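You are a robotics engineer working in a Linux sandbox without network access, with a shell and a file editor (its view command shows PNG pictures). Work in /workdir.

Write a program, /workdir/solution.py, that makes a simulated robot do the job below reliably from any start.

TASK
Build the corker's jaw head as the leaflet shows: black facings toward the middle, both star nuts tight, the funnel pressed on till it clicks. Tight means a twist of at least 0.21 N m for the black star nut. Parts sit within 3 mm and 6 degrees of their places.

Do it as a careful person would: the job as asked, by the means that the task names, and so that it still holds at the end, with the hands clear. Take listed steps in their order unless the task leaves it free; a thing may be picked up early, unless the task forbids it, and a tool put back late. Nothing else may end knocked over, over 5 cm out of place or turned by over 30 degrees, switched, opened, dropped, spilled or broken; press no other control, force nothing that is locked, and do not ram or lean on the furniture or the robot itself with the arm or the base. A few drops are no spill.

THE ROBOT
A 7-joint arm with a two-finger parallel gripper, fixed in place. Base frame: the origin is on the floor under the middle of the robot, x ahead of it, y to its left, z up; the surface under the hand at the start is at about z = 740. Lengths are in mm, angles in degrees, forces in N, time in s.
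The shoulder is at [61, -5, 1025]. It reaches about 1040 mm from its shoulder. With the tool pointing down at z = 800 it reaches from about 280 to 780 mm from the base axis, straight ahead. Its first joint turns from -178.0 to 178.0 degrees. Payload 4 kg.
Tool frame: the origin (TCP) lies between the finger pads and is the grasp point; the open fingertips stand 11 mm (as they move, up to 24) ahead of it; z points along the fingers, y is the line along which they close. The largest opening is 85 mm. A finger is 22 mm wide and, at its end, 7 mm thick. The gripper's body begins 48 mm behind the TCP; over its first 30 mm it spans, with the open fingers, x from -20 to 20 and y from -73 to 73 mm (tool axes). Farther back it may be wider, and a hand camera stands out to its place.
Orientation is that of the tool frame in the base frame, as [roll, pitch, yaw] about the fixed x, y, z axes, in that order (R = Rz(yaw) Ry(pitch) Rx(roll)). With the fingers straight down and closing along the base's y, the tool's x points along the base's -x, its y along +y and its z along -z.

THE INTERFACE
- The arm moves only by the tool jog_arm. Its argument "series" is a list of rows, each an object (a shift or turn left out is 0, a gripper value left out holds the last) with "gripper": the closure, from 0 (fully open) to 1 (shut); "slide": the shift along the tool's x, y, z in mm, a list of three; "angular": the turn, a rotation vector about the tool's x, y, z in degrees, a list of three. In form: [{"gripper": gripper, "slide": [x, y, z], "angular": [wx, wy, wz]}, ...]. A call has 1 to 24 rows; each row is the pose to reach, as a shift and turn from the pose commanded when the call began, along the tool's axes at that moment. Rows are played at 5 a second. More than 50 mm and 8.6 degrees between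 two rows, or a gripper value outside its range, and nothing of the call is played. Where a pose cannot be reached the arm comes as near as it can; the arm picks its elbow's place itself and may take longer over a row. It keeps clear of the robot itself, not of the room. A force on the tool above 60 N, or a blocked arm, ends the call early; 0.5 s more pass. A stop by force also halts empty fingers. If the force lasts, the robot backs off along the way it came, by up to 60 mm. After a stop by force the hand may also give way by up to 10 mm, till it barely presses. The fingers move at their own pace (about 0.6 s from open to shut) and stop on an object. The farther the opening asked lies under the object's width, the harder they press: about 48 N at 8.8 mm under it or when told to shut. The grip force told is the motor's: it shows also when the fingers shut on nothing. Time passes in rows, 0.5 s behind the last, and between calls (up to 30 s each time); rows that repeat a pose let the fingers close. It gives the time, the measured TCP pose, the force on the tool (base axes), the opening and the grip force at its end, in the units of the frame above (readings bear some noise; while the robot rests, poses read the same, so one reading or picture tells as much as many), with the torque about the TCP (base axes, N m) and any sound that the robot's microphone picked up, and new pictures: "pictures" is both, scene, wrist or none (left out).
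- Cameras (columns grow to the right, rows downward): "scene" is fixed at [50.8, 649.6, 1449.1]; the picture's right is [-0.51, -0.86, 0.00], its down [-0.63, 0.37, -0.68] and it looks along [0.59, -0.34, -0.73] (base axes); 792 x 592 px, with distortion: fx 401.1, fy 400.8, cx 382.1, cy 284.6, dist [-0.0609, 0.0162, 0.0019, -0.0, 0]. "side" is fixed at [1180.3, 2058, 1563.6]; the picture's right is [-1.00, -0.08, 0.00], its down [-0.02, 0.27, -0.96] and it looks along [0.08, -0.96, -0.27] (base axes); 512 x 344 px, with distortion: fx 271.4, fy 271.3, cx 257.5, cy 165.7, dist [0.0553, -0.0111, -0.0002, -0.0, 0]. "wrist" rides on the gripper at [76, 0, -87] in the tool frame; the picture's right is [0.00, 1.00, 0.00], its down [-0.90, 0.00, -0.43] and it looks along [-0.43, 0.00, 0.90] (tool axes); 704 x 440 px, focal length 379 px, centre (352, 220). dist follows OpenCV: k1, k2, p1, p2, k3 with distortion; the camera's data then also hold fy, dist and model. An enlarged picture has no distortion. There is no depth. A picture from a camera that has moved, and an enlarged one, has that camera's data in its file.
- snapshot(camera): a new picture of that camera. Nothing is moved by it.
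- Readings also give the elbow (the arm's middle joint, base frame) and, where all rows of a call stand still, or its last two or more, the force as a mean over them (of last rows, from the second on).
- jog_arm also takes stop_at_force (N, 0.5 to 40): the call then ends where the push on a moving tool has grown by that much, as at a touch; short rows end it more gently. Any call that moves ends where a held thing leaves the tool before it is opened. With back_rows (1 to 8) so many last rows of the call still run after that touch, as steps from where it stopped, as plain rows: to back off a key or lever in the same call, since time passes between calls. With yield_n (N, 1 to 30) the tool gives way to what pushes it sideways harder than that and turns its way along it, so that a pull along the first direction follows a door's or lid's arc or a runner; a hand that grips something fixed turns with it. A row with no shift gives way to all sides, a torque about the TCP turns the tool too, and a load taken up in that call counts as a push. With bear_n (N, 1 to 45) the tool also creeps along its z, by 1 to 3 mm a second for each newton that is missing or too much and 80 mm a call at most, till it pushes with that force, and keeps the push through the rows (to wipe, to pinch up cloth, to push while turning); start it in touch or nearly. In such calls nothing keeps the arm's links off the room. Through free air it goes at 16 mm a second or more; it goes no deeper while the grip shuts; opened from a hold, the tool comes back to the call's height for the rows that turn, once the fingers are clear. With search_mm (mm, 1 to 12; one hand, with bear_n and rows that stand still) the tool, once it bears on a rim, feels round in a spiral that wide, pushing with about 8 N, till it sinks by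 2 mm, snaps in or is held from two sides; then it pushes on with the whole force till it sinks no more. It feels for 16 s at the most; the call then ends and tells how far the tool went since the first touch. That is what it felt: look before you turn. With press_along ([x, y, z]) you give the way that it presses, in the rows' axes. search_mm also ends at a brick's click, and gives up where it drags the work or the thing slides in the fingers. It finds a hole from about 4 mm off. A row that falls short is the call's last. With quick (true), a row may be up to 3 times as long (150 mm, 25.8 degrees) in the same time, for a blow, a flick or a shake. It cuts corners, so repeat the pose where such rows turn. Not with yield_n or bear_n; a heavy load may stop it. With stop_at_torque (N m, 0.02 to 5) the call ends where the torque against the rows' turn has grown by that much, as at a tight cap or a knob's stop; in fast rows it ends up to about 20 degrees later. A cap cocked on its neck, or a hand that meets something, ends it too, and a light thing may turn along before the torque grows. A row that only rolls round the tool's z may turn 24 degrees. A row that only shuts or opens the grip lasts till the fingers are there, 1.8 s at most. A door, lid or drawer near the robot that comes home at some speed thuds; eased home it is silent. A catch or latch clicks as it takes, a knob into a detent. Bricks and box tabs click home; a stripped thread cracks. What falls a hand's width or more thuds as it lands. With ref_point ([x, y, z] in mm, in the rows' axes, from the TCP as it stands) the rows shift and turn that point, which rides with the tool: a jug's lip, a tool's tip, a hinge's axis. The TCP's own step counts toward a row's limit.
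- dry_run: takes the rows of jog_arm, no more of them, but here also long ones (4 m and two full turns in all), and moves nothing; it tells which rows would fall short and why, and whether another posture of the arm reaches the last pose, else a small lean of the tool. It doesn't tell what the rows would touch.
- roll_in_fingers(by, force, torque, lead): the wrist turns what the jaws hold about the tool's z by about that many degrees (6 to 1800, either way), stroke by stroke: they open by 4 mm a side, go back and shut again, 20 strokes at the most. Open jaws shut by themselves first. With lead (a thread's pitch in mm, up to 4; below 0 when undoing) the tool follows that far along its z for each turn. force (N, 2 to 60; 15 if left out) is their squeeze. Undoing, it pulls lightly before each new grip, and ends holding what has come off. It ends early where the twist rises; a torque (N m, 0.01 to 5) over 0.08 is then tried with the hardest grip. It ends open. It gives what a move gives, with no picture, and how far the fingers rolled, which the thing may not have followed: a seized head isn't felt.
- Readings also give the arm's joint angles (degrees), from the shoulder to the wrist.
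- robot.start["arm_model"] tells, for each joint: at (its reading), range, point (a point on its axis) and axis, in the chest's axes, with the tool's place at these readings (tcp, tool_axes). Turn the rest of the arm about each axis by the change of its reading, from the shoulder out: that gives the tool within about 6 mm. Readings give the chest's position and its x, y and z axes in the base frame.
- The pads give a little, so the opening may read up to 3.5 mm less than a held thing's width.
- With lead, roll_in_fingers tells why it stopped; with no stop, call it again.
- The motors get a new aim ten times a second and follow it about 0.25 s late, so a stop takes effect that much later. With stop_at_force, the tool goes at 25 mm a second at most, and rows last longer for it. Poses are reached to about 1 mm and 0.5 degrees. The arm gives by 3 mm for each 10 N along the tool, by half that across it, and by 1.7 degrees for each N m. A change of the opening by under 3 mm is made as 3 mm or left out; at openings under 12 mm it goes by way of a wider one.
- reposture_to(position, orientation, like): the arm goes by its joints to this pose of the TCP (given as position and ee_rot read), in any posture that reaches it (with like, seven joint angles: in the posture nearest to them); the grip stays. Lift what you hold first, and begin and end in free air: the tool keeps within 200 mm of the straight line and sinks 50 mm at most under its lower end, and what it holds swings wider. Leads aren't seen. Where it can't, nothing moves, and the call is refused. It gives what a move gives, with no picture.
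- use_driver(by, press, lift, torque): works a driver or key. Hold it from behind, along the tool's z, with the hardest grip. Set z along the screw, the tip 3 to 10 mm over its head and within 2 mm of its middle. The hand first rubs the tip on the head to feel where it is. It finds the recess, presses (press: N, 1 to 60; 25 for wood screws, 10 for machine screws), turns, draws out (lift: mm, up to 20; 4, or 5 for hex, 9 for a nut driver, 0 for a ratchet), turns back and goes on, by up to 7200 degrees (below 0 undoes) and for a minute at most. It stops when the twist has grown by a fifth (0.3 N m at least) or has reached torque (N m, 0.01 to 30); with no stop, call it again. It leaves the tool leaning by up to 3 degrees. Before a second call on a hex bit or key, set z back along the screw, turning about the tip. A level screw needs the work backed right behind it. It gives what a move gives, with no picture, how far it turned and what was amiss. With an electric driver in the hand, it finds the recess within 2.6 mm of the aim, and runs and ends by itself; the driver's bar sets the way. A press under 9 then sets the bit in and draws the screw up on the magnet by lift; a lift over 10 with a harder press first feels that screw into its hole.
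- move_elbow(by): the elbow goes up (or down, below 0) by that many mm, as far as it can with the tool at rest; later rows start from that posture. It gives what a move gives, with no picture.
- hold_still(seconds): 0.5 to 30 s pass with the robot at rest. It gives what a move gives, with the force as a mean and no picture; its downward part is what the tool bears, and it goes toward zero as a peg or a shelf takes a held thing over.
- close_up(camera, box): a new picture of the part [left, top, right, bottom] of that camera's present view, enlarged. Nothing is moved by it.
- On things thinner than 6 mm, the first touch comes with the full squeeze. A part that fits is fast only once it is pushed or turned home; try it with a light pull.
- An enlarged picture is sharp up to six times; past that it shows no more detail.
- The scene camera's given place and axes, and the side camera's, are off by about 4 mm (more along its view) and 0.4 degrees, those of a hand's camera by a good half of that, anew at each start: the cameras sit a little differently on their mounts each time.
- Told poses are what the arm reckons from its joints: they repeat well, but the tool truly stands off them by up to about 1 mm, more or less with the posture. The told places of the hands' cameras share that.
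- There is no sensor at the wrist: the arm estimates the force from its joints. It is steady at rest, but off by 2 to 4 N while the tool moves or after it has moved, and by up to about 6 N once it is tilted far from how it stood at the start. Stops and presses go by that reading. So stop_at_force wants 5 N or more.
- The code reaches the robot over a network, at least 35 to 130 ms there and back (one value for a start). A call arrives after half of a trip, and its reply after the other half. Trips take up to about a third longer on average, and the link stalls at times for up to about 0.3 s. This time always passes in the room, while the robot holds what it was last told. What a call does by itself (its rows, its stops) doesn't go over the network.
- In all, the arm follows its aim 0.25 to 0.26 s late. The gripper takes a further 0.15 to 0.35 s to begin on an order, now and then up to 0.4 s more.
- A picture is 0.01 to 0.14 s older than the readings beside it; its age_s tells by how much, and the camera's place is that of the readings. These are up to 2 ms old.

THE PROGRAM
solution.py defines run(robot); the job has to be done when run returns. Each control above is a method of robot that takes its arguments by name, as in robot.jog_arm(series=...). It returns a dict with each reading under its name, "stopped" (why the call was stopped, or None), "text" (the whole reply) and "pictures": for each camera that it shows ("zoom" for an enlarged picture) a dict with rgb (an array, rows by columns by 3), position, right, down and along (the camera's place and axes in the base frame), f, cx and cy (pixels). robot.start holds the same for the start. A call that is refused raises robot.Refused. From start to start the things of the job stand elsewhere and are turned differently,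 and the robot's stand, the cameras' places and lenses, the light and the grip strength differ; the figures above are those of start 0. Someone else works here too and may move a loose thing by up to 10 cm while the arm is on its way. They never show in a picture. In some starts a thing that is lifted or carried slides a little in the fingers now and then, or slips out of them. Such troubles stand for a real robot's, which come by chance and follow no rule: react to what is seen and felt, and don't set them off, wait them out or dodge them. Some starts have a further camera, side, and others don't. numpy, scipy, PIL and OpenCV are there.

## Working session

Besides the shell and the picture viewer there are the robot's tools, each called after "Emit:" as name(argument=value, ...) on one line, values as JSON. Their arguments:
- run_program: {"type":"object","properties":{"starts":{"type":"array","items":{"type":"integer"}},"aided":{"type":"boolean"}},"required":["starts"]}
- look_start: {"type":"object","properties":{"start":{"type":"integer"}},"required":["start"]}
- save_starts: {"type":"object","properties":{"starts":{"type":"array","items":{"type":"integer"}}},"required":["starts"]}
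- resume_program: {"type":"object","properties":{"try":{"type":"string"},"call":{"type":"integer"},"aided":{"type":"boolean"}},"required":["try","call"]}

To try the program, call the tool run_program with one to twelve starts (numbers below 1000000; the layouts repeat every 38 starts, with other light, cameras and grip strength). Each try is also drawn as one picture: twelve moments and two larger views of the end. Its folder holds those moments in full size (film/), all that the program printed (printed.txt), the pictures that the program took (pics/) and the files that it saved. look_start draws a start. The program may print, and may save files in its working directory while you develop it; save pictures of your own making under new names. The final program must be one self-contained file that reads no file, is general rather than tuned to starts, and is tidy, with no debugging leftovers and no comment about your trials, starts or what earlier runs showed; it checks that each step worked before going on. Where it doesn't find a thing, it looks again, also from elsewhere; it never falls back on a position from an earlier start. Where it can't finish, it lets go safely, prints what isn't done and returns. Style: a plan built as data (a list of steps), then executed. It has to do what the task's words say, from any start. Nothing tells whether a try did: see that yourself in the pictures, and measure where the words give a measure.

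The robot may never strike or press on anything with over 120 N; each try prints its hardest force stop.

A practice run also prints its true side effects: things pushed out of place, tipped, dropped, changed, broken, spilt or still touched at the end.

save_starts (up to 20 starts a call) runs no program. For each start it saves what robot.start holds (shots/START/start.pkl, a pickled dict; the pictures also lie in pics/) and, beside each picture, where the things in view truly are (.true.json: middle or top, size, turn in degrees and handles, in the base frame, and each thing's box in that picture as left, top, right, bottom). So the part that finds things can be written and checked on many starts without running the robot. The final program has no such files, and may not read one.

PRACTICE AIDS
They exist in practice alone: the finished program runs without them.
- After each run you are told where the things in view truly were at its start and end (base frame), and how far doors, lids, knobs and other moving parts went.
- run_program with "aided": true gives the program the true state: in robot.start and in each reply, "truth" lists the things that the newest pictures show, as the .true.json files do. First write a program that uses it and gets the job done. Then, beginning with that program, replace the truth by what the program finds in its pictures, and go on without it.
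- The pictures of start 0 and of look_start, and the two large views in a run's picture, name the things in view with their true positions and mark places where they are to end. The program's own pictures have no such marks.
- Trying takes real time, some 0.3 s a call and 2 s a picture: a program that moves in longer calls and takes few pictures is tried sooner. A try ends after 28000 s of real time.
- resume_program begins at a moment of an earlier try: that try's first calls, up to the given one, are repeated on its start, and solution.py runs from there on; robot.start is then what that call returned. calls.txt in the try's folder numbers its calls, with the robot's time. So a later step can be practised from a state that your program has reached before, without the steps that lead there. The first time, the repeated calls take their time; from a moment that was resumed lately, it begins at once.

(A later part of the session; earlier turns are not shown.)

View /workdir/pics/m.png

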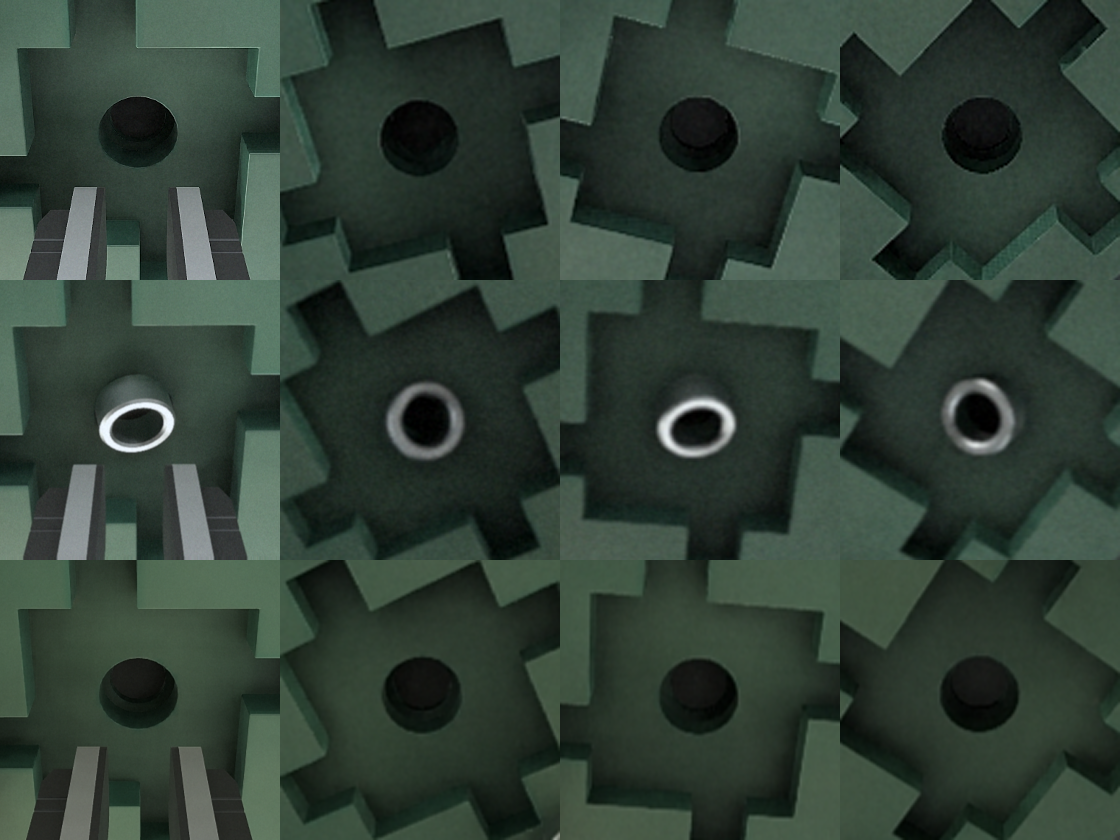

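```bash
cd /workdir/dev && wc -l p*.py x3.py dbg.py && cat p1_geometry.py
```

```text
  293 p1_geometry.py
  229 p2_view.py
  239 p3_arm.py
  397 p4_bench.py
  268 p5_pick.py
  349 p6_job.py
   21 x3.py
   80 dbg.py
 1876 total
"""Builds the corker's jaw head: bush, four jaws, four springs, cover, two star nuts, funnel.

Everything is found with the hand camera, by fitting edge models of the parts to its pictures.
Poses are 4 x 4 matrices in the base frame; lengths are in mm, angles in degrees.
"""
from contextlib import suppress
from dataclasses import dataclass, replace
from functools import cache, cached_property, partial
from itertools import product

import cv2
import numpy as np
from numpy.linalg import inv, norm
from scipy.optimize import least_squares
from scipy.spatial.transform import Rotation


class Trouble(Exception):
    """A try at a step went wrong; the step may be tried again."""


class GiveUp(Exception):
    """The job cannot be finished."""


# ---------------------------------------------------------------- poses

def shift(x=0.0, y=0.0, z=0.0):
    pose = np.eye(4)
    pose[:3, 3] = x, y, z
    return pose


def turn(x=0.0, y=0.0, z=0.0):
    """The turn by a rotation vector."""
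    pose = np.eye(4)
    pose[:3, :3] = Rotation.from_rotvec([x, y, z], degrees=True).as_matrix()
    return pose


def turn_of(pose):
    return Rotation.from_matrix(pose[:3, :3]).as_rotvec(degrees=True)


def apply(pose, points):
    return np.asarray(points, float) @ pose[:3, :3].T + pose[:3, 3]


def nudged(pose, step):
    """The pose shifted by step[:3] and turned about its own origin by step[3:], in the outer axes."""
    return shift(*(pose[:3, 3] + step[:3])) @ turn(*step[3:6]) @ shift(*-pose[:3, 3]) @ pose


def at_height(pose, z):
    return shift(z=z - pose[2, 3]) @ pose


def heading(vector):
    return np.degrees(np.arctan2(vector[1], vector[0]))


def wrap(angle):
    return (angle + 180.0) % 360.0 - 180.0


def apart(a, b):
    """Level distance between two poses."""
    return norm(a[:2, 3] - b[:2, 3])


def fingers_down(yaw, lean=0.0):
    """Tool orientation with the camera toward yaw and the fingers leaning that way by lean."""
    return turn(z=yaw) @ turn(x=180) @ turn(y=lean)


def yaw_of(tool):
    """The yaw that fingers_down would be given for this tool pose."""
    return wrap(heading(tool[:, 1]) + 90)


def grid(*axes):
    return np.stack(np.meshgrid(*axes, indexing="ij"), -1).reshape(-1, len(axes))


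# ---------------------------------------------------------------- edge models
# A model has one row for each sample on an edge: place, direction, the normals of the two faces
# that meet there, and a flag for edges that show only where they form the outline.

X, Y, Z = np.eye(3)


def line(a, b, face=Z, other=Z, outline=False, pitch=2.0):
    a, b = np.array(a, float), np.array(b, float)
    count = int(np.clip(norm(b - a) / pitch, 2, 24))
    margin = min(0.3, 1.5 / norm(b - a))
    places = a + np.linspace(margin, 1 - margin, count)[:, None] * (b - a)
    return np.hstack([places, np.tile([*(b - a) / norm(b - a), *face, *other, outline], (count, 1))])


def outline(corners, z):
    return np.vstack([line((*a, z), (*b, z)) for a, b in zip(corners, corners[1:])])


def ring(radius, z, face=(0, 1), other=(0, 1), only_outline=False, x=0.0, y=0.0):
    """A level circle; its faces' normals are given as (outward, upward)."""
    angle = np.linspace(0, 2 * np.pi, int(np.clip(4 * radius, 24, 60)), endpoint=False)
    out = np.stack([np.cos(angle), np.sin(angle), 0 * angle], 1)
    return np.hstack([radius * out + [x, y, z], np.cross(Z, out), face[0] * out + face[1] * Z,
                      other[0] * out + other[1] * Z, np.full((len(angle), 1), only_outline)])


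def moved(pose, edges):
    turned = [edges[:, i:i + 3] @ pose[:3, :3].T for i in (3, 6, 9)]
    return np.hstack([apply(pose, edges[:, :3]), *turned, edges[:, 12:]])


def lathe(profile, creases=()):
    """A turned body from its (radius, z) profile, foot first; creases lists its sharp corners."""
    slopes = [(z1 - z0, r0 - r1) for (r0, z0), (r1, z1) in zip(profile, profile[1:])]
    normals = [(0, -1), *(np.array(slope) / norm(slope) for slope in slopes), (0, 1)]
    rings = [ring(r, z, normals[i], normals[i + 1], i not in creases) for i, (r, z) in enumerate(profile)]
    flanks = []
    for (r0, z0), (r1, z1), (out, up) in zip(profile, profile[1:], normals[1:]):
        if z1 - z0 > 3:
            sides = [apply(turn(z=half), (out, 0, up)) for half in (-2.5, 2.5)]
            flank = line((r0, 0, z0), (r1, 0, z1), *sides, outline=True)
            flanks += [moved(turn(z=angle), flank) for angle in range(0, 360, 5)]
    return np.vstack(rings + flanks)


def rounded(a, b, face, other, radius):
    """An edge between two faces. With a radius it shows only as an outline."""
    if not radius:
        return line(a, b, face, other)
    normals = [mix / norm(mix) for mix in (face + share * (other - face) for share in (0, 0.37, 0.63, 1))]
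    axis = -radius * (face + other) / (1 + face @ other)
    offsets = [axis + radius * (n0 + n1) / norm(n0 + n1) for n0, n1 in zip(normals, normals[1:])]
    return np.vstack([line(a + offset, b + offset, n0, n1, outline=True)
                      for offset, n0, n1 in zip(offsets, normals, normals[1:])])


def prism(corners, half_height, radius=0.0):
    """An upright prism over a counter-clockwise polygon."""
    corners = [np.array([*corner, 0.0]) for corner in corners]
    sides = list(zip(corners, corners[1:] + corners[:1]))
    normals = [np.cross(b - a, Z) / norm(b - a) for a, b in sides]
    up, edges = half_height * Z, []
    for i, (a, b) in enumerate(sides):
        edges += [rounded(a + up, b + up, normals[i], Z, radius),
                  rounded(a - up, b - up, normals[i], -Z, radius),
                  rounded(a - up, a + up, normals[i], normals[i - 1], radius)]
    return np.vstack(edges)


def block(x, y, z, radius=0.0):
    return prism([(x, -y), (x, y), (-x, y), (-x, -y)], z, radius)


def both_ends(edges):
    return np.vstack([edges, moved(turn(x=180), edges)])


def jaw_edges():
    """The black facing lies on the -y side, toward the +x end, and shows as a strip on the top."""
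    strip = outline([(-2.9, -9), (-2.9, -3.2), (21, -3.2)], 15)
    return np.vstack([block(22, 9, 15, 1.15), strip, line((-2.9, -9.1, -15), (-2.9, -9.1, 15), -Y, -Y)])


def nut_edges():
    """A six-lobed head on a hub that shows only from below or from the side."""
    corners = [apply(turn(z=angle), 15.1 * X)[:2] for angle in range(0, 360, 60)]
    below = (0, -1)
    return np.vstack([moved(shift(z=2.5), prism(corners, 5.5, 1.3)), ring(4.2, 8),
                      ring(4.2, -8, below, below), ring(8.3, -8, below, (0.6, -0.8))])


def housing_edges():
    """The top face with its pocket; the origin lies in the middle of that face."""
    side = outline([(31.5, -31.5), (31.5, 0.5), (48.3, 0.5), (48.3, 17.5), (31.5, 17.5), (31.5, 31.5)], 0)
    rim = outline([(58, -93), (58, 93), (-58, 93), (-58, -93), (58, -93)], 0)
    collars = [ring(11, DECK, y=y) for y in (STUD, -STUD)]
    return np.vstack([rim, ring(11.9, FLOOR), *collars, *(moved(turn(z=90 * k), side) for k in range(4))])


# Heights over the housing's top face, and the studs' distance from its middle.
TABLE, FLOOR, DECK, LID, STUD_TIP = -35.0, -14.0, 16.0, 24.0, 32.0
STUD = 76.0
NOMINAL_TABLE = 740.0
# Middles and half sizes of the boxes that make up the housing: floor, walls, frame, tab, post, stud.
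HOUSING_BOXES = [((side * x, side * y, z), half) for side in (1, -1) for (x, y, z), half in (
    ((35, 0, -24.5), (23, 93, 10.5)), ((0, 52.5, -24.5), (58, 40.5, 10.5)),
    ((45, 0, -17.5), (13, 93, 17.5)), ((0, 62, -17.5), (58, 31, 17.5)),
    ((46, 0, -27), (20, 102, 8)), ((0, 82, -27), (66, 20, 8)), ((0, 104, -30), (13, 20, 5)),
    ((0, STUD, 8), (10, 10, 8)), ((0, STUD, 24), (4.5, 4.5, 8)))]


@dataclass(frozen=True, eq=False)
class Kind:
    """A kind of part. Its frame lies in its middle, z up as it is built in."""
    name: str
    paint: str
    areas: tuple            # the least and the greatest area of the patch that gives it away in a picture
    count: int
    half: tuple             # half its size
    width: float            # where the fingers hold it, along its y
    rests: list             # the ways it can lie: height of its middle and turn; the usual one first
    edges: np.ndarray
    period: float = 0.0     # it looks the same after this turn about z; 0 if it is round
    reversible: bool = False
    squeeze: float = 9.0    # how far under its width the fingers are sent
    waist: float = 0.0      # height of its widest part
    proof: float = 0.5      # the least match that tells it from its empty seat

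    @property
    def patch(self):
        """Parts without a colour show as a dark patch: their hole or their body."""
        return "dark" if self.paint in ("grey", "black") else self.paint

    @property
    def freedom(self):
        """The doubt, in its own axes, about the pose of a part that may lie anyhow."""
        return 10, 10, 10, 20, 20, 20 * bool(self.period)

    @cached_property
    def spots(self):
        """Points just under its surface."""
        edges = self.edges[np.linspace(0, len(self.edges) - 1, 48).astype(int)]
        outward = edges[:, 6:9] + edges[:, 9:12]
        return edges[:, :3] - 2 * outward / norm(outward, axis=1, keepdims=True)

    def rest(self, index=0):
        height, vector = self.rests[index]
        return shift(z=height) @ turn(*vector)

    def uprightness(self, pose):
        """1 if it stands the right way up at that pose, 0 on its side, -1 on its head."""
        return abs(pose[2, 2]) if self.reversible else pose[2, 2]


BUSH = Kind("outlet bush", "grey", (60, 500), 1, (11.5, 11.5, 6), 23.0, [(6, 0 * X), (11.5, 90 * X)],
            np.vstack([lathe([(10.8, -6), (11.5, -5.3), (11.5, 5.3), (10.8, 6)]), both_ends(ring(7.95, 5.3))]),
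            reversible=True, proof=0.78)
JAW = Kind("jaw", "yellow", (300, 2200), 4, (22, 9, 15), 18.2,
           [(15, 0 * X), (9, 90 * X), (9, -90 * X), (22, 90 * Y), (22, -90 * Y), (15, 180 * X)],
           jaw_edges(), period=360)
SPRING = Kind("spring", "red", (100, 750), 4, (8, 8, 14), 16.0, [(14, 0 * X), (8, 90 * X)],
              lathe([(6.9, -14), (8, -12.9), (8, 12.9), (6.9, 14)]), reversible=True)
COVER = Kind("cover", "grey", (250, 900), 1, (92, 28, 4), 56.0, [(16, 0 * X), (4, 0 * X)],
             np.vstack([block(92, 28, 4), both_ends(np.vstack([
                 ring(15.1, 4), ring(4.4, 4, x=STUD), ring(4.4, 4, x=-STUD)]))]), period=180, proof=0.35)
NUT = Kind("star nut", "black", (100, 1300), 2, (15, 15, 8), 30.0,
           [(8, 0 * X), (8, 180 * X), (15, 90 * X), (15, 90 * Y)], nut_edges(),
           period=60, waist=2.0, proof=0.7)
FUNNEL = Kind("funnel", "yellow", (1000, 3400), 1, (25, 25, 17), 50.0,
              [(17, 0 * X), (20.7, 65.6 * X), (17, 180 * X)],
              np.vstack([lathe([(15, -17), (25, 5), (25, 17)], creases=(2,)), ring(22, 17),
                         ring(12, -17, (0, -1), (0, -1))]), squeeze=6.0, waist=10.0)
KINDS = (BUSH, JAW, SPRING, COVER, NUT, FUNNEL)
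HOUSING_EDGES = housing_edges()


# ---------------------------------------------------------------- the hand

def tip_reach(opening):
    """How far the fingertips stand ahead of the TCP; they swing forward as they close."""
    return np.sqrt(57.5 ** 2 - (opening / 2 - 5.5) ** 2) - 33.3


def hand_boxes(opening):
    """(low, high) corners, in tool axes, of the boxes that make up fingers, body and camera."""
    side, tip = opening / 2, tip_reach(opening)
    finger = [((-11, side, tip - 38), (11, side + 7, tip)),
              ((-10, side, tip - 38), (10, side + 14, tip - 5)),
              ((-19, side, tip - 62), (19, side + 33, tip - 36)),
              ((-19, 0, -100), (19, 75, -52))]
    mirrored = [((a[0], -b[1], a[2]), (b[0], -a[1], b[2])) for a, b in finger]
    rest = [((-56, -45, -220), (40, 45, -80)), ((40, -45, -180), (97, 45, -82))]
    return np.array(finger + mirrored + rest, float)


@cache
def hand_points(opening):
    return np.vstack([grid(*(np.linspace(a, b, int(np.clip((b - a) / 7, 2, 5))) for a, b in zip(*box)))
                      for box in hand_boxes(opening)])


def crosses(eye, points, boxes):
    """For each point, whether the line of sight to it passes through one of the boxes."""
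    ray = (points - eye)[:, None, None, :]
    cuts = (boxes - eye) / np.where(abs(ray) < 1e-6, 1e-6, ray)
    enter, leave = cuts.min(2).max(-1), cuts.max(2).min(-1)
    return ((enter < leave) & (enter < 1) & (leave > 0)).any(1)
```

```bash
cd /workdir/dev && cat p4_bench.py
```

```text
# ---------------------------------------------------------------- what lies where

def corners_of(pose, half):
    return apply(pose, grid(*((-h, h) for h in half)))


def hull_of(view, box, margin=0.0):
    return cv2.convexHull(view.pixels(corners_of(box[0], box[1] + margin)).astype(np.float32))


def hull_holds(view, box, pixel, margin=0.0):
    return cv2.pointPolygonTest(hull_of(view, box, margin), tuple(map(float, pixel)), False) > 0


def mask_of(view, boxes, margin):
    mask = np.zeros(view.rgb.shape[:2], np.uint8)
    for box in boxes:
        if ((corners_of(*box) - view.eye) @ view.camera[:3, 2] > 50).all():
            cv2.fillConvexPoly(mask, np.rint(hull_of(view, box, margin)).astype(np.int32), 1)
    return mask > 0


def facing_agrees(view, pose):
    """For a jaw: the share of spots on it that are brass or black as they should be; the top strip is a must."""
    spots = [(x, y, z, 0, 0, np.sign(z)) for x in (-15, -8, 3, 9, 15) for y in (-6, 6) for z in (-15, 15)]
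    spots += [(x, y, z, 0, np.sign(y), 0) for x in (-15, -8, 8, 15) for y in (-9, 9) for z in (-8, 8)]
    spots = np.array(spots, float)
    places, normals = apply(pose, spots[:, :3]), spots[:, 3:] @ pose[:3, :3].T
    toward = view.eye - places
    seen = ((toward * normals).sum(1) > 0.25 * norm(toward, axis=1)) & view.shows(places)
    if not seen.any():
        return 0.0
    columns, rows = np.rint(view.pixels(places[seen])).astype(int).T
    brass = view.tone[rows, columns, 0] - view.tone[rows, columns, 2] > 0.4
    x, y, z = spots[seen, :3].T
    black = (x > 0) & (y < 0) & (z > -15)
    strip = brass[black & (z == 15)]
    return 0.0 if len(strip) and strip.all() else np.mean(brass != black)


def paint_agrees(view, kind, pose):
    """How well the picture's colours bear out such a part at that pose, from 0 to 1."""
    if kind is JAW:
        return facing_agrees(view, pose)
    return min(1.0, view.share(view.paints[kind.paint], apply(pose, kind.spots)) / 0.7)


def fit_part(view, kind, poses, reach, doubt=None, axes=None):
    """The best pose of such a part near the rough poses, and its score. Without doubt and axes it rests level."""
    rolls = kind is NUT and abs(poses[0][2, 2]) < 0.5
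    doubt = doubt or (10, 10, 4 * (kind is COVER), 30 * rolls, 0, 20 * bool(period_of(kind, poses[0])))
    fits = [refine([view], kind.edges, pose, doubt, turn(z=heading(pose[:, 2])) if axes is None else axes)
            for pose in sweep(view, kind.edges, poses, reach)[:3]]
    fits = [(pose, score * paint_agrees(view, kind, pose)) for pose, score in fits]
    return max(fits, key=lambda fit: fit[1], default=(poses[0], 0.0))


def period_of(kind, pose):
    return kind.period if abs(pose[2, 2]) > 0.98 else 360


def turnings(kind, pose, yaws=None):
    """The pose turned about the vertical by these yaws, or else in all ways that look different."""
    period = period_of(kind, pose)
    if yaws is None:
        yaws = np.arange(0, period, 4 if kind is COVER else 10)
    return [nudged(pose, np.array([0, 0, 0, 0, 0, yaw])) for yaw in yaws] if period else [pose]


class Hunt:
    """A random search in several views for a part that may lie in any pose among known things."""

    def __init__(self, views, kind, boxes, twins):
        """boxes are the solids that it cannot lie in, twins those that have its colour."""
        self.views, self.kind, self.boxes = views, kind, boxes
        self.edges = kind.edges[::2].astype(np.float32)
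        self.random = np.random.default_rng(0)
        self.likeness = []
        for view in views:
            view.blockers = [(pose, half - 1) for pose, half in boxes]
            mask = view.paints[kind.paint]
            if kind.paint == "black":
                mask = mask & (view.smooth[..., 1] < 0.75 * view.table_colour()[1])
            self.likeness.append((mask * np.where(view.table | mask_of(view, twins, 1), 0.5, 1)).astype(np.float32))

    def focus(self, blur, middle):
        """Blurs the edges and colours of the views by that many mm."""
        self.maps = []
        for view, likeness in zip(self.views, self.likeness):
            sigma, field = blur * view.scale(middle), view.edge_field(1.0)
            real, imaginary, likeness = (cv2.GaussianBlur(np.ascontiguousarray(part, np.float32), (0, 0), sigma)
                                         for part in (field.real, field.imag, likeness))
            field = (real + 1j * imaginary) * np.hypot(1, sigma / 1.3)
            self.maps.append((view, field / np.maximum(abs(field), 1), likeness))

    @staticmethod
    def read(view, picture, points):
        columns, rows = np.moveaxis(np.clip(view.pixels(points) + 0.5, 0, view.size - 1).astype(int), -1, 0)
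        return picture[rows, columns]

    def rate(self, turns, places):
        """For many poses at once: how well edges and colours agree, less what sinks into other things."""
        edges, rating = self.edges, 0
        spots = np.einsum("nij,mj->nmi", turns, self.kind.spots[::2]) + places[:, None]
        for view, field, likeness in self.maps:
            eyes = np.einsum("nij,ni->nj", turns, view.eye - places).astype(np.float32)
            first, second = (eyes @ edges[:, i:i + 3].T > (edges[:, :3] * edges[:, i:i + 3]).sum(1) for i in (6, 9))
            pose, edge = np.nonzero(np.where(edges[:, 12] > 0, first != second, first | second))
            points = np.einsum("nij,nj->ni", turns[pose], edges[edge, :3]) + places[pose]
            ahead = points + np.einsum("nij,nj->ni", turns[pose], edges[edge, 3:6])
            along = (view.pixels(ahead) - view.pixels(points)) @ [1, -1j]
            agreement = -(self.read(view, field, points) * along ** 2).real / (abs(along) ** 2 + 0.1)
            rating += np.bincount(pose, agreement, len(turns)) / (np.bincount(pose, None, len(turns)) + 5)
            rating += self.read(view, likeness, spots).mean(1)
        return rating / len(self.maps) - 2 * self.sunk(spots)

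    def sunk(self, spots):
        inside = np.zeros(spots.shape[:-1], bool)
        for pose, half in self.boxes:
            inside |= (abs(apply(inv(pose), spots)) < half - 1).all(-1)
        return inside.mean(-1)

    def best(self, turns, places, groups):
        """Of each of so many equal groups of poses the best one, with its rating."""
        ratings = np.concatenate([self.rate(turns[i:i + 3000], places[i:i + 3000]) for i in range(0, len(turns), 3000)])
        chosen = ratings.reshape(groups, -1).argmax(1) + np.arange(groups) * (len(turns) // groups)
        return turns[chosen], places[chosen], ratings[chosen]

    def run(self, region):
        """The best pose with its middle in that box, and its score."""
        kind, random, middle = self.kind, self.random, region[0][:3, 3]
        size, blur = max(kind.half), max(2.5, max(kind.half) / 16)
        self.focus(min(size, 12) / 2, middle)
        places = apply(region[0], random.uniform(-1, 1, (400000, 3)) * region[1])
        if kind is not COVER:
            places = places[np.argsort(-sum(self.read(view, likeness, places) for view, _, likeness in self.maps))[:12000]]
        places = random.choice(places, 48000)
        turns = Rotation.random(len(places), random_state=0)
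        if kind is COVER:
            turns = Rotation.from_euler("xyz", random.normal(0, (14, 12, 1000), (len(places), 3)), degrees=True)
        self.focus(blur, middle)
        turns, places, ratings = self.best(turns.as_matrix(), places, 4000)
        for count, children, share in ((500, 24, 1), (300, 32, 0.8), (150, 48, 0.6), (80, 64, 0.45), (40, 96, 0.3), (16, 160, 0.2)):
            self.focus(max(0.7, blur * share), middle)
            parents = np.repeat(np.argsort(-ratings)[:count], children)
            steps = random.normal(0, 1.2 * blur * share, (len(parents), 6)) * (random.random((len(parents), 6)) < 0.6)
            steps[::children] = 0
            arms = np.hypot(np.roll(kind.half, 1), np.roll(kind.half, 2))
            turns = turns[parents] @ Rotation.from_rotvec(1.5 * steps[:, 3:] / arms).as_matrix()
            turns, places, ratings = self.best(turns, places[parents] + steps[:, :3] * [1, 1, 1.8], count)
        poses = [shift(*places[i]) @ turn(*Rotation.from_matrix(turns[i]).as_rotvec(degrees=True))
                 for i in np.argsort(-ratings)[:6]]
        pose, _ = max(map(self.polish, poses), key=lambda fit: fit[1])
        flips = [] if kind.reversible or kind is COVER else [turn(*180 * axis) for axis in (X, Y, Z)]
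        pose, score = max((self.polish(pose @ flip) for flip in [np.eye(4)] + flips), key=lambda fit: fit[1])
        return (pose @ turn(x=180) if kind.reversible and pose[2, 2] < 0 else pose), score

    def polish(self, pose):
        pose, score = refine(self.views, self.kind.edges, pose, self.kind.freedom, pose, (2.5, *FINE))
        paint = np.mean([paint_agrees(view, self.kind, pose) for view in self.views])
        return pose, score * paint * (1 - 2 * self.sunk(apply(pose, self.kind.spots)))


GOOD_FIT, FAIR_FIT = 0.7, 0.6
# Places to look from: distance from the base, bearing, height over the table, lean of the fingers.
STATIONS = [(500, 5, 300, 0), (500, 40, 300, 0), (670, 38, 305, 15), (650, 8, 305, 15), (670, -22, 305, 15),
            (500, -28, 300, 0), (800, -18, 270, 30), (800, 8, 290, 30), (800, 32, 270, 30),
            (560, 55, 260, 5), (590, 22, 260, 5), (590, -10, 260, 5), (560, -45, 260, 5),
            (450, -12, 220, 0), (450, 22, 220, 0)]


class Bench:
    """Keeps track of the housing, the loose parts and the free table."""
    CELL, ORIGIN, CELLS = 4.0, np.array([100.0, -800.0]), (280, 420)

    def __init__(self, arm):
        self.arm = arm
        self.housing = None             # pose of the middle of its top face
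        self.table = NOMINAL_TABLE
        self.things = []                # the loose parts
        self.built = []                 # the steps whose parts are built in
        self.cover_rest = []            # the box of the cover's rest, once it is known
        self.dismissed = []             # patches that were looked at and are no parts
        self.doubtful = []              # (score, kind, place) of fits that were nearly good enough
        self.rounds = 0                 # of looks over the table
        self.bare = np.zeros(self.CELLS, bool)

    def visit(self, radius, bearing, height, lean):
        pose = turn(z=bearing) @ shift(radius, 0, self.table + height) @ fingers_down(0, lean)
        self.arm.travel(pose, self.table + 150)

    # ---- the housing

    def find_housing(self):
        for station in [(600, 8, 305, 10)] + STATIONS:
            self.visit(*station)
            view = self.arm.look()
            greens = [(area, place) for colour, place, area in patches(view, self.table - TABLE)
                      if colour == "green" and area > 3000]
            for _, place in sorted(greens, key=lambda green: -green[0]):
                self.arm.go(shift(*place + 190 * Z) @ fingers_down(heading(place)))
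                view = self.arm.look()
                poses = [shift(*place) @ turn(z=yaw) for yaw in np.arange(-90, 90, 3)]
                pose = sweep(view, HOUSING_EDGES, poses, 60)[0]
                pose, score = refine([view], HOUSING_EDGES, pose, (10, 10, 10, 0, 0, 10))
                if score > 0.4:
                    self.housing, self.arm.white = pose, view.table_colour()
                    return
        raise Trouble("the housing was not found")

    def calibrate(self):
        """Feels the housing's height, then fits its pose and the camera's mount to views from all round."""
        arm = self.arm
        spot = self.housing @ shift(44, -50, tip_reach(0))
        arm.open_to(0)
        arm.travel(spot @ shift(z=14) @ fingers_down(0), self.table + 150)
        if arm.feel(spot @ shift(z=-12) @ fingers_down(0), 6) < 2:
            raise Trouble("the housing's top was not felt")
        top = arm.tool[2, 3] - tip_reach(0)
        self.housing, self.table = at_height(self.housing, top), top + TABLE
        arm.rise(top + 90)
        arm.open_to(FULL_OPENING)
        views = []
        for aside, yaw in ((-60, 0), (0, -90), (0, 0), (60, 0), (0, 90), (0, 178)):
            arm.go(self.housing @ shift(0, aside, 90) @ fingers_down(yaw))
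            views.append(arm.zoom(self.housing[:3, 3], 115))
        rough = self.housing

        def arrange(numbers, view):
            view.remount(shift(*numbers[:3]) @ turn(*numbers[3:6]))
            return nudged(rough, numbers[6:])

        numbers = solve(views, HOUSING_EDGES, arrange, (3, 3, 3, 0.3, 0.3, 0.3, 5, 5, 0, 0, 0, 2), (6, 3, 1.2, 0.6))
        scores = [view.match(moved(arrange(numbers, view), HOUSING_EDGES)) for view in views]
        if np.median(scores) < 0.5:
            raise Trouble("the views of the housing do not agree")
        self.housing = nudged(rough, numbers[6:])
        arm.mount = shift(*numbers[:3]) @ turn(*numbers[3:6])

    # ---- loose parts

    def missing(self, kinds=KINDS):
        return [kind for kind in kinds if sum(thing.kind is kind for thing in self.things + self.built) < kind.count]

    def seated_things(self):
        return [Thing(step.kind, self.housing @ step.seat) for step in self.built]

    def fixtures(self):
        return ([(self.housing @ shift(*middle), np.array(half, float)) for middle, half in HOUSING_BOXES]
                + [thing.box() for thing in self.seated_things()])

    def boxes(self, but=None):
        return self.fixtures() + [thing.box() for thing in self.things if thing is not but]

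    def survey(self, kinds=KINDS):
        """Looks over the table until all parts of these kinds are known; the second round is thorough."""
        for thorough in (False, True):
            self.dismissed, self.doubtful = [], []
            aside = (0, -9, 9, -5, 5)[self.rounds % 5]
            self.rounds += 1
            for radius, bearing, height, lean in STATIONS:
                if self.missing(kinds):
                    self.visit(radius, bearing + aside, height, lean)
                    self.update(thorough)
            for _, kind, place in sorted(self.doubtful, key=lambda fit: -fit[0])[:4]:
                if kind in self.missing(kinds):
                    self.look_round(place, 0)
        for kind, side in product(kinds, (-50, 50)):
            if self.missing([kind]):
                self.hunt(kind, apply(self.housing, side * Y))

    def find_again(self, kind, place):
        """Searches for a part of that kind near the place where it was lost, and on the housing."""
        local = apply(inv(self.housing), place)
        on_housing = apply(self.housing, np.clip(local, (-30, -60, 0), (30, 60, 0)))
        searches = [partial(self.look_round, place, aside) for aside in (0, -9, 9)]
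        if norm(on_housing[:2] - place[:2]) < 170:
            searches.insert(1, partial(self.hunt, kind, on_housing))
        if 400 < norm(place[:2]) < 760:
            searches.append(partial(self.hunt, kind, place))
        for search in searches:
            if self.missing([kind]):
                search()

    def look_round(self, place, aside):
        radius = norm(place[:2])
        lean = np.clip((radius - 640) / 7, 0, 35)
        self.dismissed = []
        self.visit(np.clip(radius - 30 - 3 * lean, 420, 830), heading(place) + aside, 190, lean)
        self.update(thorough=True)

    def hunt(self, kind, place):
        """Searches round that place, from three sides, for a part of that kind that may lie anyhow."""
        arm, views = self.arm, []
        spot = shift(*place[:2], self.table + 165)
        for spin in (120, 0, -120) if arm.spin > 0 else (-120, 0, 120):
            arm.closure = 0.0
            arm.travel(spot @ fingers_down(heading(place) + spin), self.table + 150)
            views.append(arm.look())
        twins = [thing.box() for thing in self.things + self.seated_things() if thing.kind.paint == kind.paint]
        top = (at_height(spot, self.table - 50), np.array([400.0, 400.0, 50.0]))
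        region = (at_height(spot, self.table + 45), np.array([110.0, 110.0, 42.0]))
        pose, score = Hunt(views, kind, self.boxes() + [top], twins).run(region)
        if score > 0.45:
            self.things.append(Thing(kind, pose, tuple(views)))

    def update(self, thorough):
        """Takes a picture; forgets parts that are gone and learns those that are new.

        A thorough look also finds parts that lie on their sides or heads.
        """
        if self.arm.opening < FULL_OPENING - 3:
            self.arm.open_to(FULL_OPENING)
        view = self.arm.look()
        self.mark_bare(view)
        others = ~(view.table | mask_of(view, self.boxes(), 3)) if thorough else None
        seen = [(colour, place, area, view.pixels(place)) for colour, place, area in patches(view, self.table + 15, others)]
        for thing in [thing for thing in self.things if not thing.views]:
            if view.shows(corners_of(*thing.box())).all() and not self.hidden(view, thing) and not any(
                    colour == thing.kind.patch and hull_holds(view, thing.box(), pixel)
                    for colour, _, _, pixel in seen):
                self.things.remove(thing)
        order = {"dark": 1, "any": 2}
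        for colour, place, area, pixel in sorted(seen, key=lambda patch: (order.get(patch[0], 0), -patch[2])):
            kinds = [kind for kind in KINDS if kind.patch == colour and kind.areas[0] < area < kind.areas[1]]
            if colour == "any":
                kinds = [kind for kind in self.missing() if 0.3 < area / (4 * kind.half[0] * kind.half[1]) < 4]
            known = any(hull_holds(view, box, pixel, 3) for box in self.fixtures()) or any(
                hull_holds(view, thing.box(), pixel, 4 * (colour in order))
                for thing in self.things if colour in (*order, thing.kind.patch))
            tried = any(other == colour and norm(place - spot) < 6 for other, spot in self.dismissed)
            if kinds and not known and not tried and view.shows(place + grid((-9, 9), (-9, 9), (0,))).all():
                if not self.identify(place, kinds, thorough):
                    self.dismissed.append((colour, place))

    def hidden(self, view, thing):
        return any(crosses(apply(inv(pose), view.eye), apply(inv(pose), thing.pose[None, :3, 3]),
                           np.array([[-half, half]]))[0] for pose, half in self.boxes(but=thing))

    def identify(self, place, kinds, thorough):
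        """Takes a closer look at that place and notes the part that lies there, if there is one."""
        view = self.arm.zoom(place, 75)
        spot = shift(place[0], place[1], self.table)
        fits = []
        for kind in kinds:
            rests = [fit_part(view, kind, turnings(kind, spot @ kind.rest(index)), 15)
                     for index in range(len(kind.rests) if thorough else 1)]
            pose, score = max(rests, key=lambda fit: fit[1])
            if kind is COVER and score > 0.45:
                pose, score = fit_part(self.arm.zoom(place, 190), kind, turnings(kind, pose), 4)
            fits.append((score + 0.1 * (kind.uprightness(pose) > 0.9) + 0.1 * (kind is COVER), kind, pose, score))
        _, kind, pose, score = max(fits, key=lambda fit: fit[0])
        if score < (FAIR_FIT if thorough else GOOD_FIT):
            self.doubtful += [(score, kind, place)] * bool(score > 0.45)
            return False
        self.things = [thing for thing in self.things if apart(thing.pose, pose) > 12] + [Thing(kind, pose)]
        if kind is COVER and not self.cover_rest:
            self.cover_rest = [(at_height(pose, self.table + 5), np.array([64.0, 36.0, 5.0]))]
        return True

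    # ---- free room

    def mark_bare(self, view):
        cells = grid(*map(np.arange, self.CELLS))
        places = np.c_[self.ORIGIN + self.CELL * cells, np.full(len(cells), self.table)]
        pixels = np.rint(view.pixels(places)).astype(int)
        inside = ((pixels >= 0) & (pixels < view.size)).all(1)
        self.bare[tuple(cells[inside].T)] |= view.table[pixels[inside, 1], pixels[inside, 0]]

    def strangeness(self):
        """For each cell, how far it lies inside of what is not table: the leaflet, cartons, the edge."""
        free = self.bare.astype(np.uint8)
        for pose, half in self.boxes() + self.cover_rest:
            cells = (corners_of(pose, half + 20)[:, :2] - self.ORIGIN) / self.CELL
            cv2.fillConvexPoly(free, cv2.convexHull(np.rint(cells[:, ::-1]).astype(np.int32)), 1)
        strange = cv2.morphologyEx(1 - free, cv2.MORPH_OPEN, cv2.getStructuringElement(cv2.MORPH_ELLIPSE, (15, 15)))
        inside, outside = (cv2.distanceTransform(mask, cv2.DIST_L2, 3) for mask in (strange, 1 - strange))
        return self.CELL * np.clip(inside - outside, -100, 100)

    def clearance_gauge(self, but=None):
        """A function that tells how near a cloud of points comes to anything on the table."""
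        depth = self.strangeness()
        boxes = [(inv(pose), pose, half) for pose, half in self.boxes(but) + self.cover_rest]

        def gauge(points):
            cells = np.clip(np.rint((points[:, :2] - self.ORIGIN) / self.CELL).astype(int), 0,
                            np.array(self.CELLS) - 1)
            slope = np.maximum(points[:, 2] - self.table - 40, 0) / 1.5
            gaps = [np.min(slope - depth[cells[:, 0], cells[:, 1]])]
            for local, pose, half in boxes:
                if norm(pose[:2, 3] - points[0, :2]) < 200 + half.max():
                    outside = abs(apply(local, points)) - half
                    gaps.append(np.min(norm(np.maximum(outside, 0), axis=1) + np.minimum(outside.max(1), 0)))
            return min(gaps)

        return gauge
```

```bash
cd /workdir/dev && cat p5_pick.py
```

```text
# ---------------------------------------------------------------- picking

LEANS = range(-40, 60, 5)       # within these the hand stays clear of the table


@dataclass
class Grasp:
    tool: np.ndarray
    width: float
    final: bool                 # held as its step needs it; otherwise it is set down nearer or turned
    opening: float = FULL_OPENING


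def closing_lines(thing):
    """(direction, width, cost) of the nearly level lines along which the fingers can close on a part."""
    kind, axes = thing.kind, thing.pose[:3, :3].T
    if kind is JAW:
        lines = [(apply(turn(z=skew), axis), 2 * half, 2 * abs(skew))
                 for axis, half in zip(axes, kind.half) for skew in (0, -10, 10, -20, 20)]
    elif kind is COVER:
        ways = {skew: turn(x=skew)[:3, 1] for skew in range(-30, 31, 10)}
        lines = [(way @ axes, 2 * abs(way) @ kind.half, 3 * abs(skew)) for skew, way in ways.items()]
    else:
        others = [apply(turn(z=yaw), X) for yaw in range(0, 180, 15)] if abs(axes[2, 2]) > 0.97 else [Z]
        lines = [(np.cross(axes[2], other), kind.width, 0) for other in others] + [(axes[2], 2 * kind.half[2], 0)]
    lines = [(sign * way / norm(way), width, cost) for way, width, cost in lines for sign in (1, -1)]
    return [(way, width, cost + 100 * abs(way[2])) for way, width, cost in lines if abs(way[2]) < 0.6]


def grip_depth(thing, way, down):
    """How far in the direction down both fingers have to come to meet a part when they close along that way."""
    points = apply(thing.pose, thing.kind.edges[:, :3])
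    return max((points[side > side.max() - 1.2] @ down).min() for side in (points @ way, -points @ way))


def pinch(thing, way, down, width, lean):
    """The tool's pose that has the part as well between its pads as what it lies on allows."""
    pose = np.eye(4)
    pose[:3, :3] = np.stack([np.cross(way, down), way, down], 1)
    point = apply(thing.pose, thing.kind.waist * Z)
    point += down * max(grip_depth(thing, way, down) - point @ down, 0)
    room = point[2] - thing.span()[0] - 1.5
    sine, cosine = max(abs(np.sin(np.radians(lean))), 1e-3), np.cos(np.radians(lean))
    deep = min(5, 0.7 * room)
    aside = np.clip(11 - (room - deep * cosine) / sine, 0, 8)
    deep = min(deep, (room - (11 - aside) * sine) / cosine)
    return shift(*point) @ pose @ turn(y=lean) @ shift(np.sign(lean) * aside, 0, deep - tip_reach(width))


def setting_lean(held):
    """How many quarter turns the held part will still lack, and the lean at which to set it down."""
    axis = held.pose[:3, 2 if abs(held.pose[1, 2]) < 0.7 else 0]
    leans = wrap(heading([-axis[2], axis[0]]) + np.arange(0, 360, 90))
    options = [(round(1 - held.kind.uprightness(fingers_down(0, lean) @ held.pose)), lean)
               for lean in leans if LEANS[0] - 5 < lean < LEANS[-1] + 5]
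    return min(options, key=lambda option: (option[0], abs(option[1])))


class Picker:
    """Brings a part into the fingers."""

    def __init__(self, arm, bench):
        self.arm, self.bench = arm, bench
        self.tried = []                 # the grasps so far; a part that is still there gets a different one

    def seat_tool(self, step, held):
        """The tool's pose that sets a part, held at that pose, on its seat."""
        seat = self.bench.housing @ step.seat
        if step.kind is JAW:
            return seat @ inv(held)
        yaws = [0 if held[0, 3] < 0 else 180] if step.kind is SPRING else [0, 180]
        tools = [seat @ turn(z=yaw - yaw_of(inv(held))) @ inv(held) for yaw in yaws]
        return min(tools, key=lambda tool: abs(self.arm.spin_of(tool) + 20))

    def final_grasps(self, step, thing):
        """(cost, grasp) for the ways to take a standing part so that it can be built in."""
        kind, pose = thing.kind, thing.pose
        if pose[2, 2] < 0.995:
            return
        tips = max(kind.half[2] - step.depth, self.bench.table + 1.5 - pose[2, 3])
        for yaw in range(0, 360, {0: 15, 360: 180}.get(kind.period, kind.period)):
            sides = {JAW: [np.cos(np.radians(yaw))], SPRING: [-1, 1]}.get(kind, [0])
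            for side in sides:
                tool = pose @ turn(z=yaw) @ shift(side * step.offset, 0, tips + tip_reach(kind.width)) @ fingers_down(0)
                here, there = (abs(self.arm.spin_of(at)) for at in (tool, self.seat_tool(step, inv(tool) @ pose)))
                cost = here / 4 + 3 * max(here - 140, 0) + max(there - 120, 0) + 10 * (side > 0 and kind is SPRING)
                yield cost, Grasp(tool, kind.width, True)

    def first_grasps(self, thing):
        """(cost, grasp) for the ways to take a part in order to set it down nearer or to right it."""
        kind = thing.kind
        for way, width, cost in closing_lines(thing):
            along = np.cross(Z, way) / norm(np.cross(Z, way))
            down = np.cross(along, way)
            depth = grip_depth(thing, way, down)
            length = np.ptp(apply(thing.pose, kind.edges[:, :3]) @ along) / 2
            shares = (0, -0.5, 0.5) if kind in (COVER, FUNNEL) else (0, -0.5, 0.5, -1, 1)
            for lean in LEANS:
                tool = pinch(thing, way, down, width, lean)
                spin = abs(self.arm.spin_of(tool))
                if spin < (150 if lean == 0 else 135):
                    lacking, later = setting_lean(Thing(kind, inv(tool) @ thing.pose))
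                    total = 300 * (1 + lacking) + cost + max(abs(lean - 7), abs(later - 7)) + spin / 10
                    spare = apply(tool, tip_reach(width) * Z) @ down - depth - 3
                    for share, up in product(shares, np.arange(0, max(spare, 1), 2.5 + spare // 12)):
                        moved_by = shift(*share * length * along - up * down)
                        yield total + 250 * share ** 2 + 20 * up, Grasp(moved_by @ tool, width, False)

    def plan_grasp(self, step, thing):
        """The cheapest grasp that is in reach and leaves room round the hand, or None."""
        gauge = self.bench.clearance_gauge(but=thing)
        best, least = None, np.inf
        for options in (self.final_grasps(step, thing), self.first_grasps(thing)):
            for cost, grasp in sorted(options, key=lambda option: option[0]) if least > 300 else []:
                if cost > least:
                    break
                if self.arm.reaches(grasp.tool) and self.arm.reaches(shift(z=60) @ grasp.tool):
                    cost += 120 * sum(norm((grasp.tool - tool)[:3, 3]) + norm(turn_of(inv(tool) @ grasp.tool)) < 14
                                      for tool in self.tried)
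                    for extra in (22, 10, 6):
                        opening = min(grasp.width + extra, FULL_OPENING)
                        hand = apply(grasp.tool, hand_points(opening))
                        room = gauge(hand)
                        total = cost + 150 / extra + 30 * max(8 - room, 0)
                        if room > 0 and hand[:, 2].min() > self.bench.table and total < least:
                            best, least = replace(grasp, opening=opening), total
        return best

    def choose(self, step):
        """A part of the step's kind that can be taken, fallen ones first and then the nearest, and its grasp."""
        bench, kind = self.bench, step.kind
        if not any(thing.kind is kind for thing in bench.things):
            bench.survey([kind])
        things = [thing for thing in bench.things if thing.kind is kind]
        for thing in sorted(things, key=lambda thing: (not thing.views, norm(thing.pose[:2, 3]))):
            grasp = self.plan_grasp(step, thing)
            if grasp:
                self.tried.append(grasp.tool)
                return thing, grasp
        for thing in things:
            bench.things.remove(thing)
            leans = kind is COVER and thing.pose[2, 2] < 0.9 and thing.span()[0] < bench.table + 6
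            bench.find_again(kind, self.drag(thing) if leans else thing.pose[:3, 3])
        raise Trouble(f"no {kind.name} was found that can be taken")

    def drag(self, cover):
        """Hooks the fingertips into the hole of a leaning cover, pulls it off its prop and returns where to."""
        arm, table = self.arm, self.bench.table
        away = cover.pose[:3, 2] * [1, 1, 0] / norm(cover.pose[:2, 2])
        hole = apply(cover.pose, cover.kind.half[2] * Z)
        tools = [shift(*hole + 3 * away + tip_reach(0) * Z) @ fingers_down(heading(away) + side) for side in (90, -90)]
        tool = min(tools, key=lambda tool: abs(arm.spin_of(tool)))
        arm.open_to(0)
        arm.travel(shift(z=35) @ tool, table + 150)
        arm.feel(at_height(tool, table + tip_reach(0) + 4), 5)
        arm.move(shift(*45 * away) @ arm.aim, stride=2, bear_n=8)
        arm.ease()
        arm.rise(table + 125)
        return hole + 45 * away

    def hover(self, thing, grasp):
        """The pose from which the open fingers come down on the part."""
        lowest = apply(grasp.tool, hand_points(grasp.opening))[:, 2].min()
        up = Z - grasp.tool[:3, 1] * grasp.tool[2, 1]
        return shift(*up / up[2] * (max(self.bench.table + 48, thing.span()[1] + 14) - lowest)) @ grasp.tool

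    def approach(self, step):
        """Stands over a part of the step's kind, freshly seen, and returns it with its grasp."""
        arm, bench, kind = self.arm, self.bench, step.kind
        for _ in range(4):
            thing, grasp = self.choose(step)
            arm.closure = 1 - grasp.opening / FULL_OPENING
            hover = self.hover(thing, grasp)
            arm.travel(hover, hover[2, 3] + 55)
            view = arm.zoom(thing.pose[:3, 3], 50 + max(kind.half))
            view.blockers = [(pose, half - 1) for pose, half in bench.boxes(but=thing)]
            if thing.views:
                pose, _ = refine([view, *thing.views], kind.edges, thing.pose, kind.freedom, thing.pose)
                score = view.match(moved(pose, kind.edges)) + 0.25
            else:
                pose, score = fit_part(view, kind, turnings(kind, thing.pose, (0, -5, 5)), 8)
            if score >= FAIR_FIT:
                turned = turn_of(pose @ inv(thing.pose)) * (1 if thing.views else Z)
                grasp.tool = shift(*pose[:3, 3]) @ turn(*turned) @ shift(*-thing.pose[:3, 3]) @ grasp.tool
                thing.pose = pose
                return thing, grasp
            bench.things.remove(thing)
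            if kind is JAW and not thing.views:
                bench.identify(thing.pose[:3, 3], [kind], thorough=True)
            bench.find_again(kind, thing.pose[:3, 3])
        raise Trouble(f"the {kind.name} is never where it was seen")

    def take(self, thing, grasp):
        arm, kind = self.arm, thing.kind
        arm.go(self.hover(thing, grasp))
        self.bench.things.remove(thing)
        arm.let_go_at = thing.pose[:3, 3]
        if arm.feel(grasp.tool, 10) > 2.5:
            raise Trouble(f"the fingers met something beside the {kind.name}")
        arm.open_to(grasp.width - kind.squeeze)
        pose = inv(arm.tool) @ thing.pose
        if not grasp.width - 4.5 < arm.opening < max(grasp.width, np.ptp(moved(pose, kind.edges)[:, 1])) + 2.5:
            arm.open_to(grasp.opening)
            raise Trouble(f"the {kind.name} is not well gripped")
        pose = shift(y=-pose[1, 3]) @ pose
        skewed = not grasp.final and (kind is COVER or arm.opening > grasp.width + 1.5)
        arm.held = Thing(kind, pose if skewed else self.squared(pose))
        arm.rise(arm.aim[2, 3] + 60)

    @staticmethod
    def squared(pose):
        """The pose in the tool's frame after the pads have turned the part flat to them."""
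        axis = pose[:3, np.argmax(abs(pose[1, :3]))]
        vector = np.degrees(np.cross(axis, Y) * np.sign(axis[1]))
        return pose if abs(axis[1]) < 0.9 else nudged(pose, np.r_[0, 0, 0, vector])

    def setting_place(self):
        """The tool's pose that puts the held part, as upright as may be, on the nearest free spot."""
        arm, bench, held = self.arm, self.bench, self.arm.held
        lacking, lean = setting_lean(held)
        hand = hand_points(min(arm.opening + 14, FULL_OPENING))
        gauge = bench.clearance_gauge()
        body = grid(*(np.linspace(-half, half, 2 + int(half / 5)) for half in held.kind.half))
        spots = [apply(turn(z=bearing), radius * X) for radius in range(500, 730, 20) for bearing in range(-50, 60, 2)]
        best, most = None, 2.0
        for spot in sorted(spots, key=lambda spot: norm(spot[:2] - arm.tool[:2, 3])):
            side = 90 if arm.spin > 0 else -90
            for spin in ([] if lacking else [np.clip(arm.spin, -120, 120)]) + [side, -side]:
                tool = fingers_down(heading(spot) + spin, lean)
                part = Thing(held.kind, tool @ held.pose)
                lowest = min(part.span()[0], apply(tool, hand)[:, 2].min() - 2)
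                tool = shift(*spot[:2] - part.pose[:2, 3], bench.table - lowest) @ tool
                if arm.reaches(tool) and arm.reaches(shift(z=90) @ tool):
                    righting = [shift(*spot[:2], bench.table + 30) @ fingers_down(yaw_of(tool), lean)
                                for lean in (-50, 50) if lacking]
                    room = min(gauge(apply(tool @ held.pose, body)),
                               *(2 * gauge(apply(pose, hand)) for pose in [tool, *righting]))
                    if room > 40:
                        return tool
                    if room > most:
                        best, most = tool, room
        if best is None:
            raise Trouble(f"there is no room to set the {held.kind.name} down")
        return best

    def set_down(self):
        arm, bench, held = self.arm, self.bench, self.arm.held
        tool = self.setting_place()
        arm.travel(shift(z=14) @ tool, max(tool[2, 3] + 90, arm.aim[2, 3]))
        arm.feel(shift(z=-1.5) @ tool, 6)
        pose, kind = arm.tool @ held.pose, held.kind
        arm.open_to(arm.opening + 14)
        arm.rise(tool[2, 3] + 60)
        if kind.uprightness(pose) > 0.99:
            pose = shift(*pose[:2, 3], bench.table + kind.half[2]) @ turn(z=heading(pose[:, 0]))
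            bench.things.append(Thing(kind, pose))
        else:
            bench.find_again(kind, pose[:3, 3])

    def fetch(self, step):
        for _ in range(5):
            thing, grasp = self.approach(step)
            self.take(thing, grasp)
            if grasp.final:
                return
            self.set_down()
        raise Trouble(f"the {step.kind.name} could not be stood up within reach")
```

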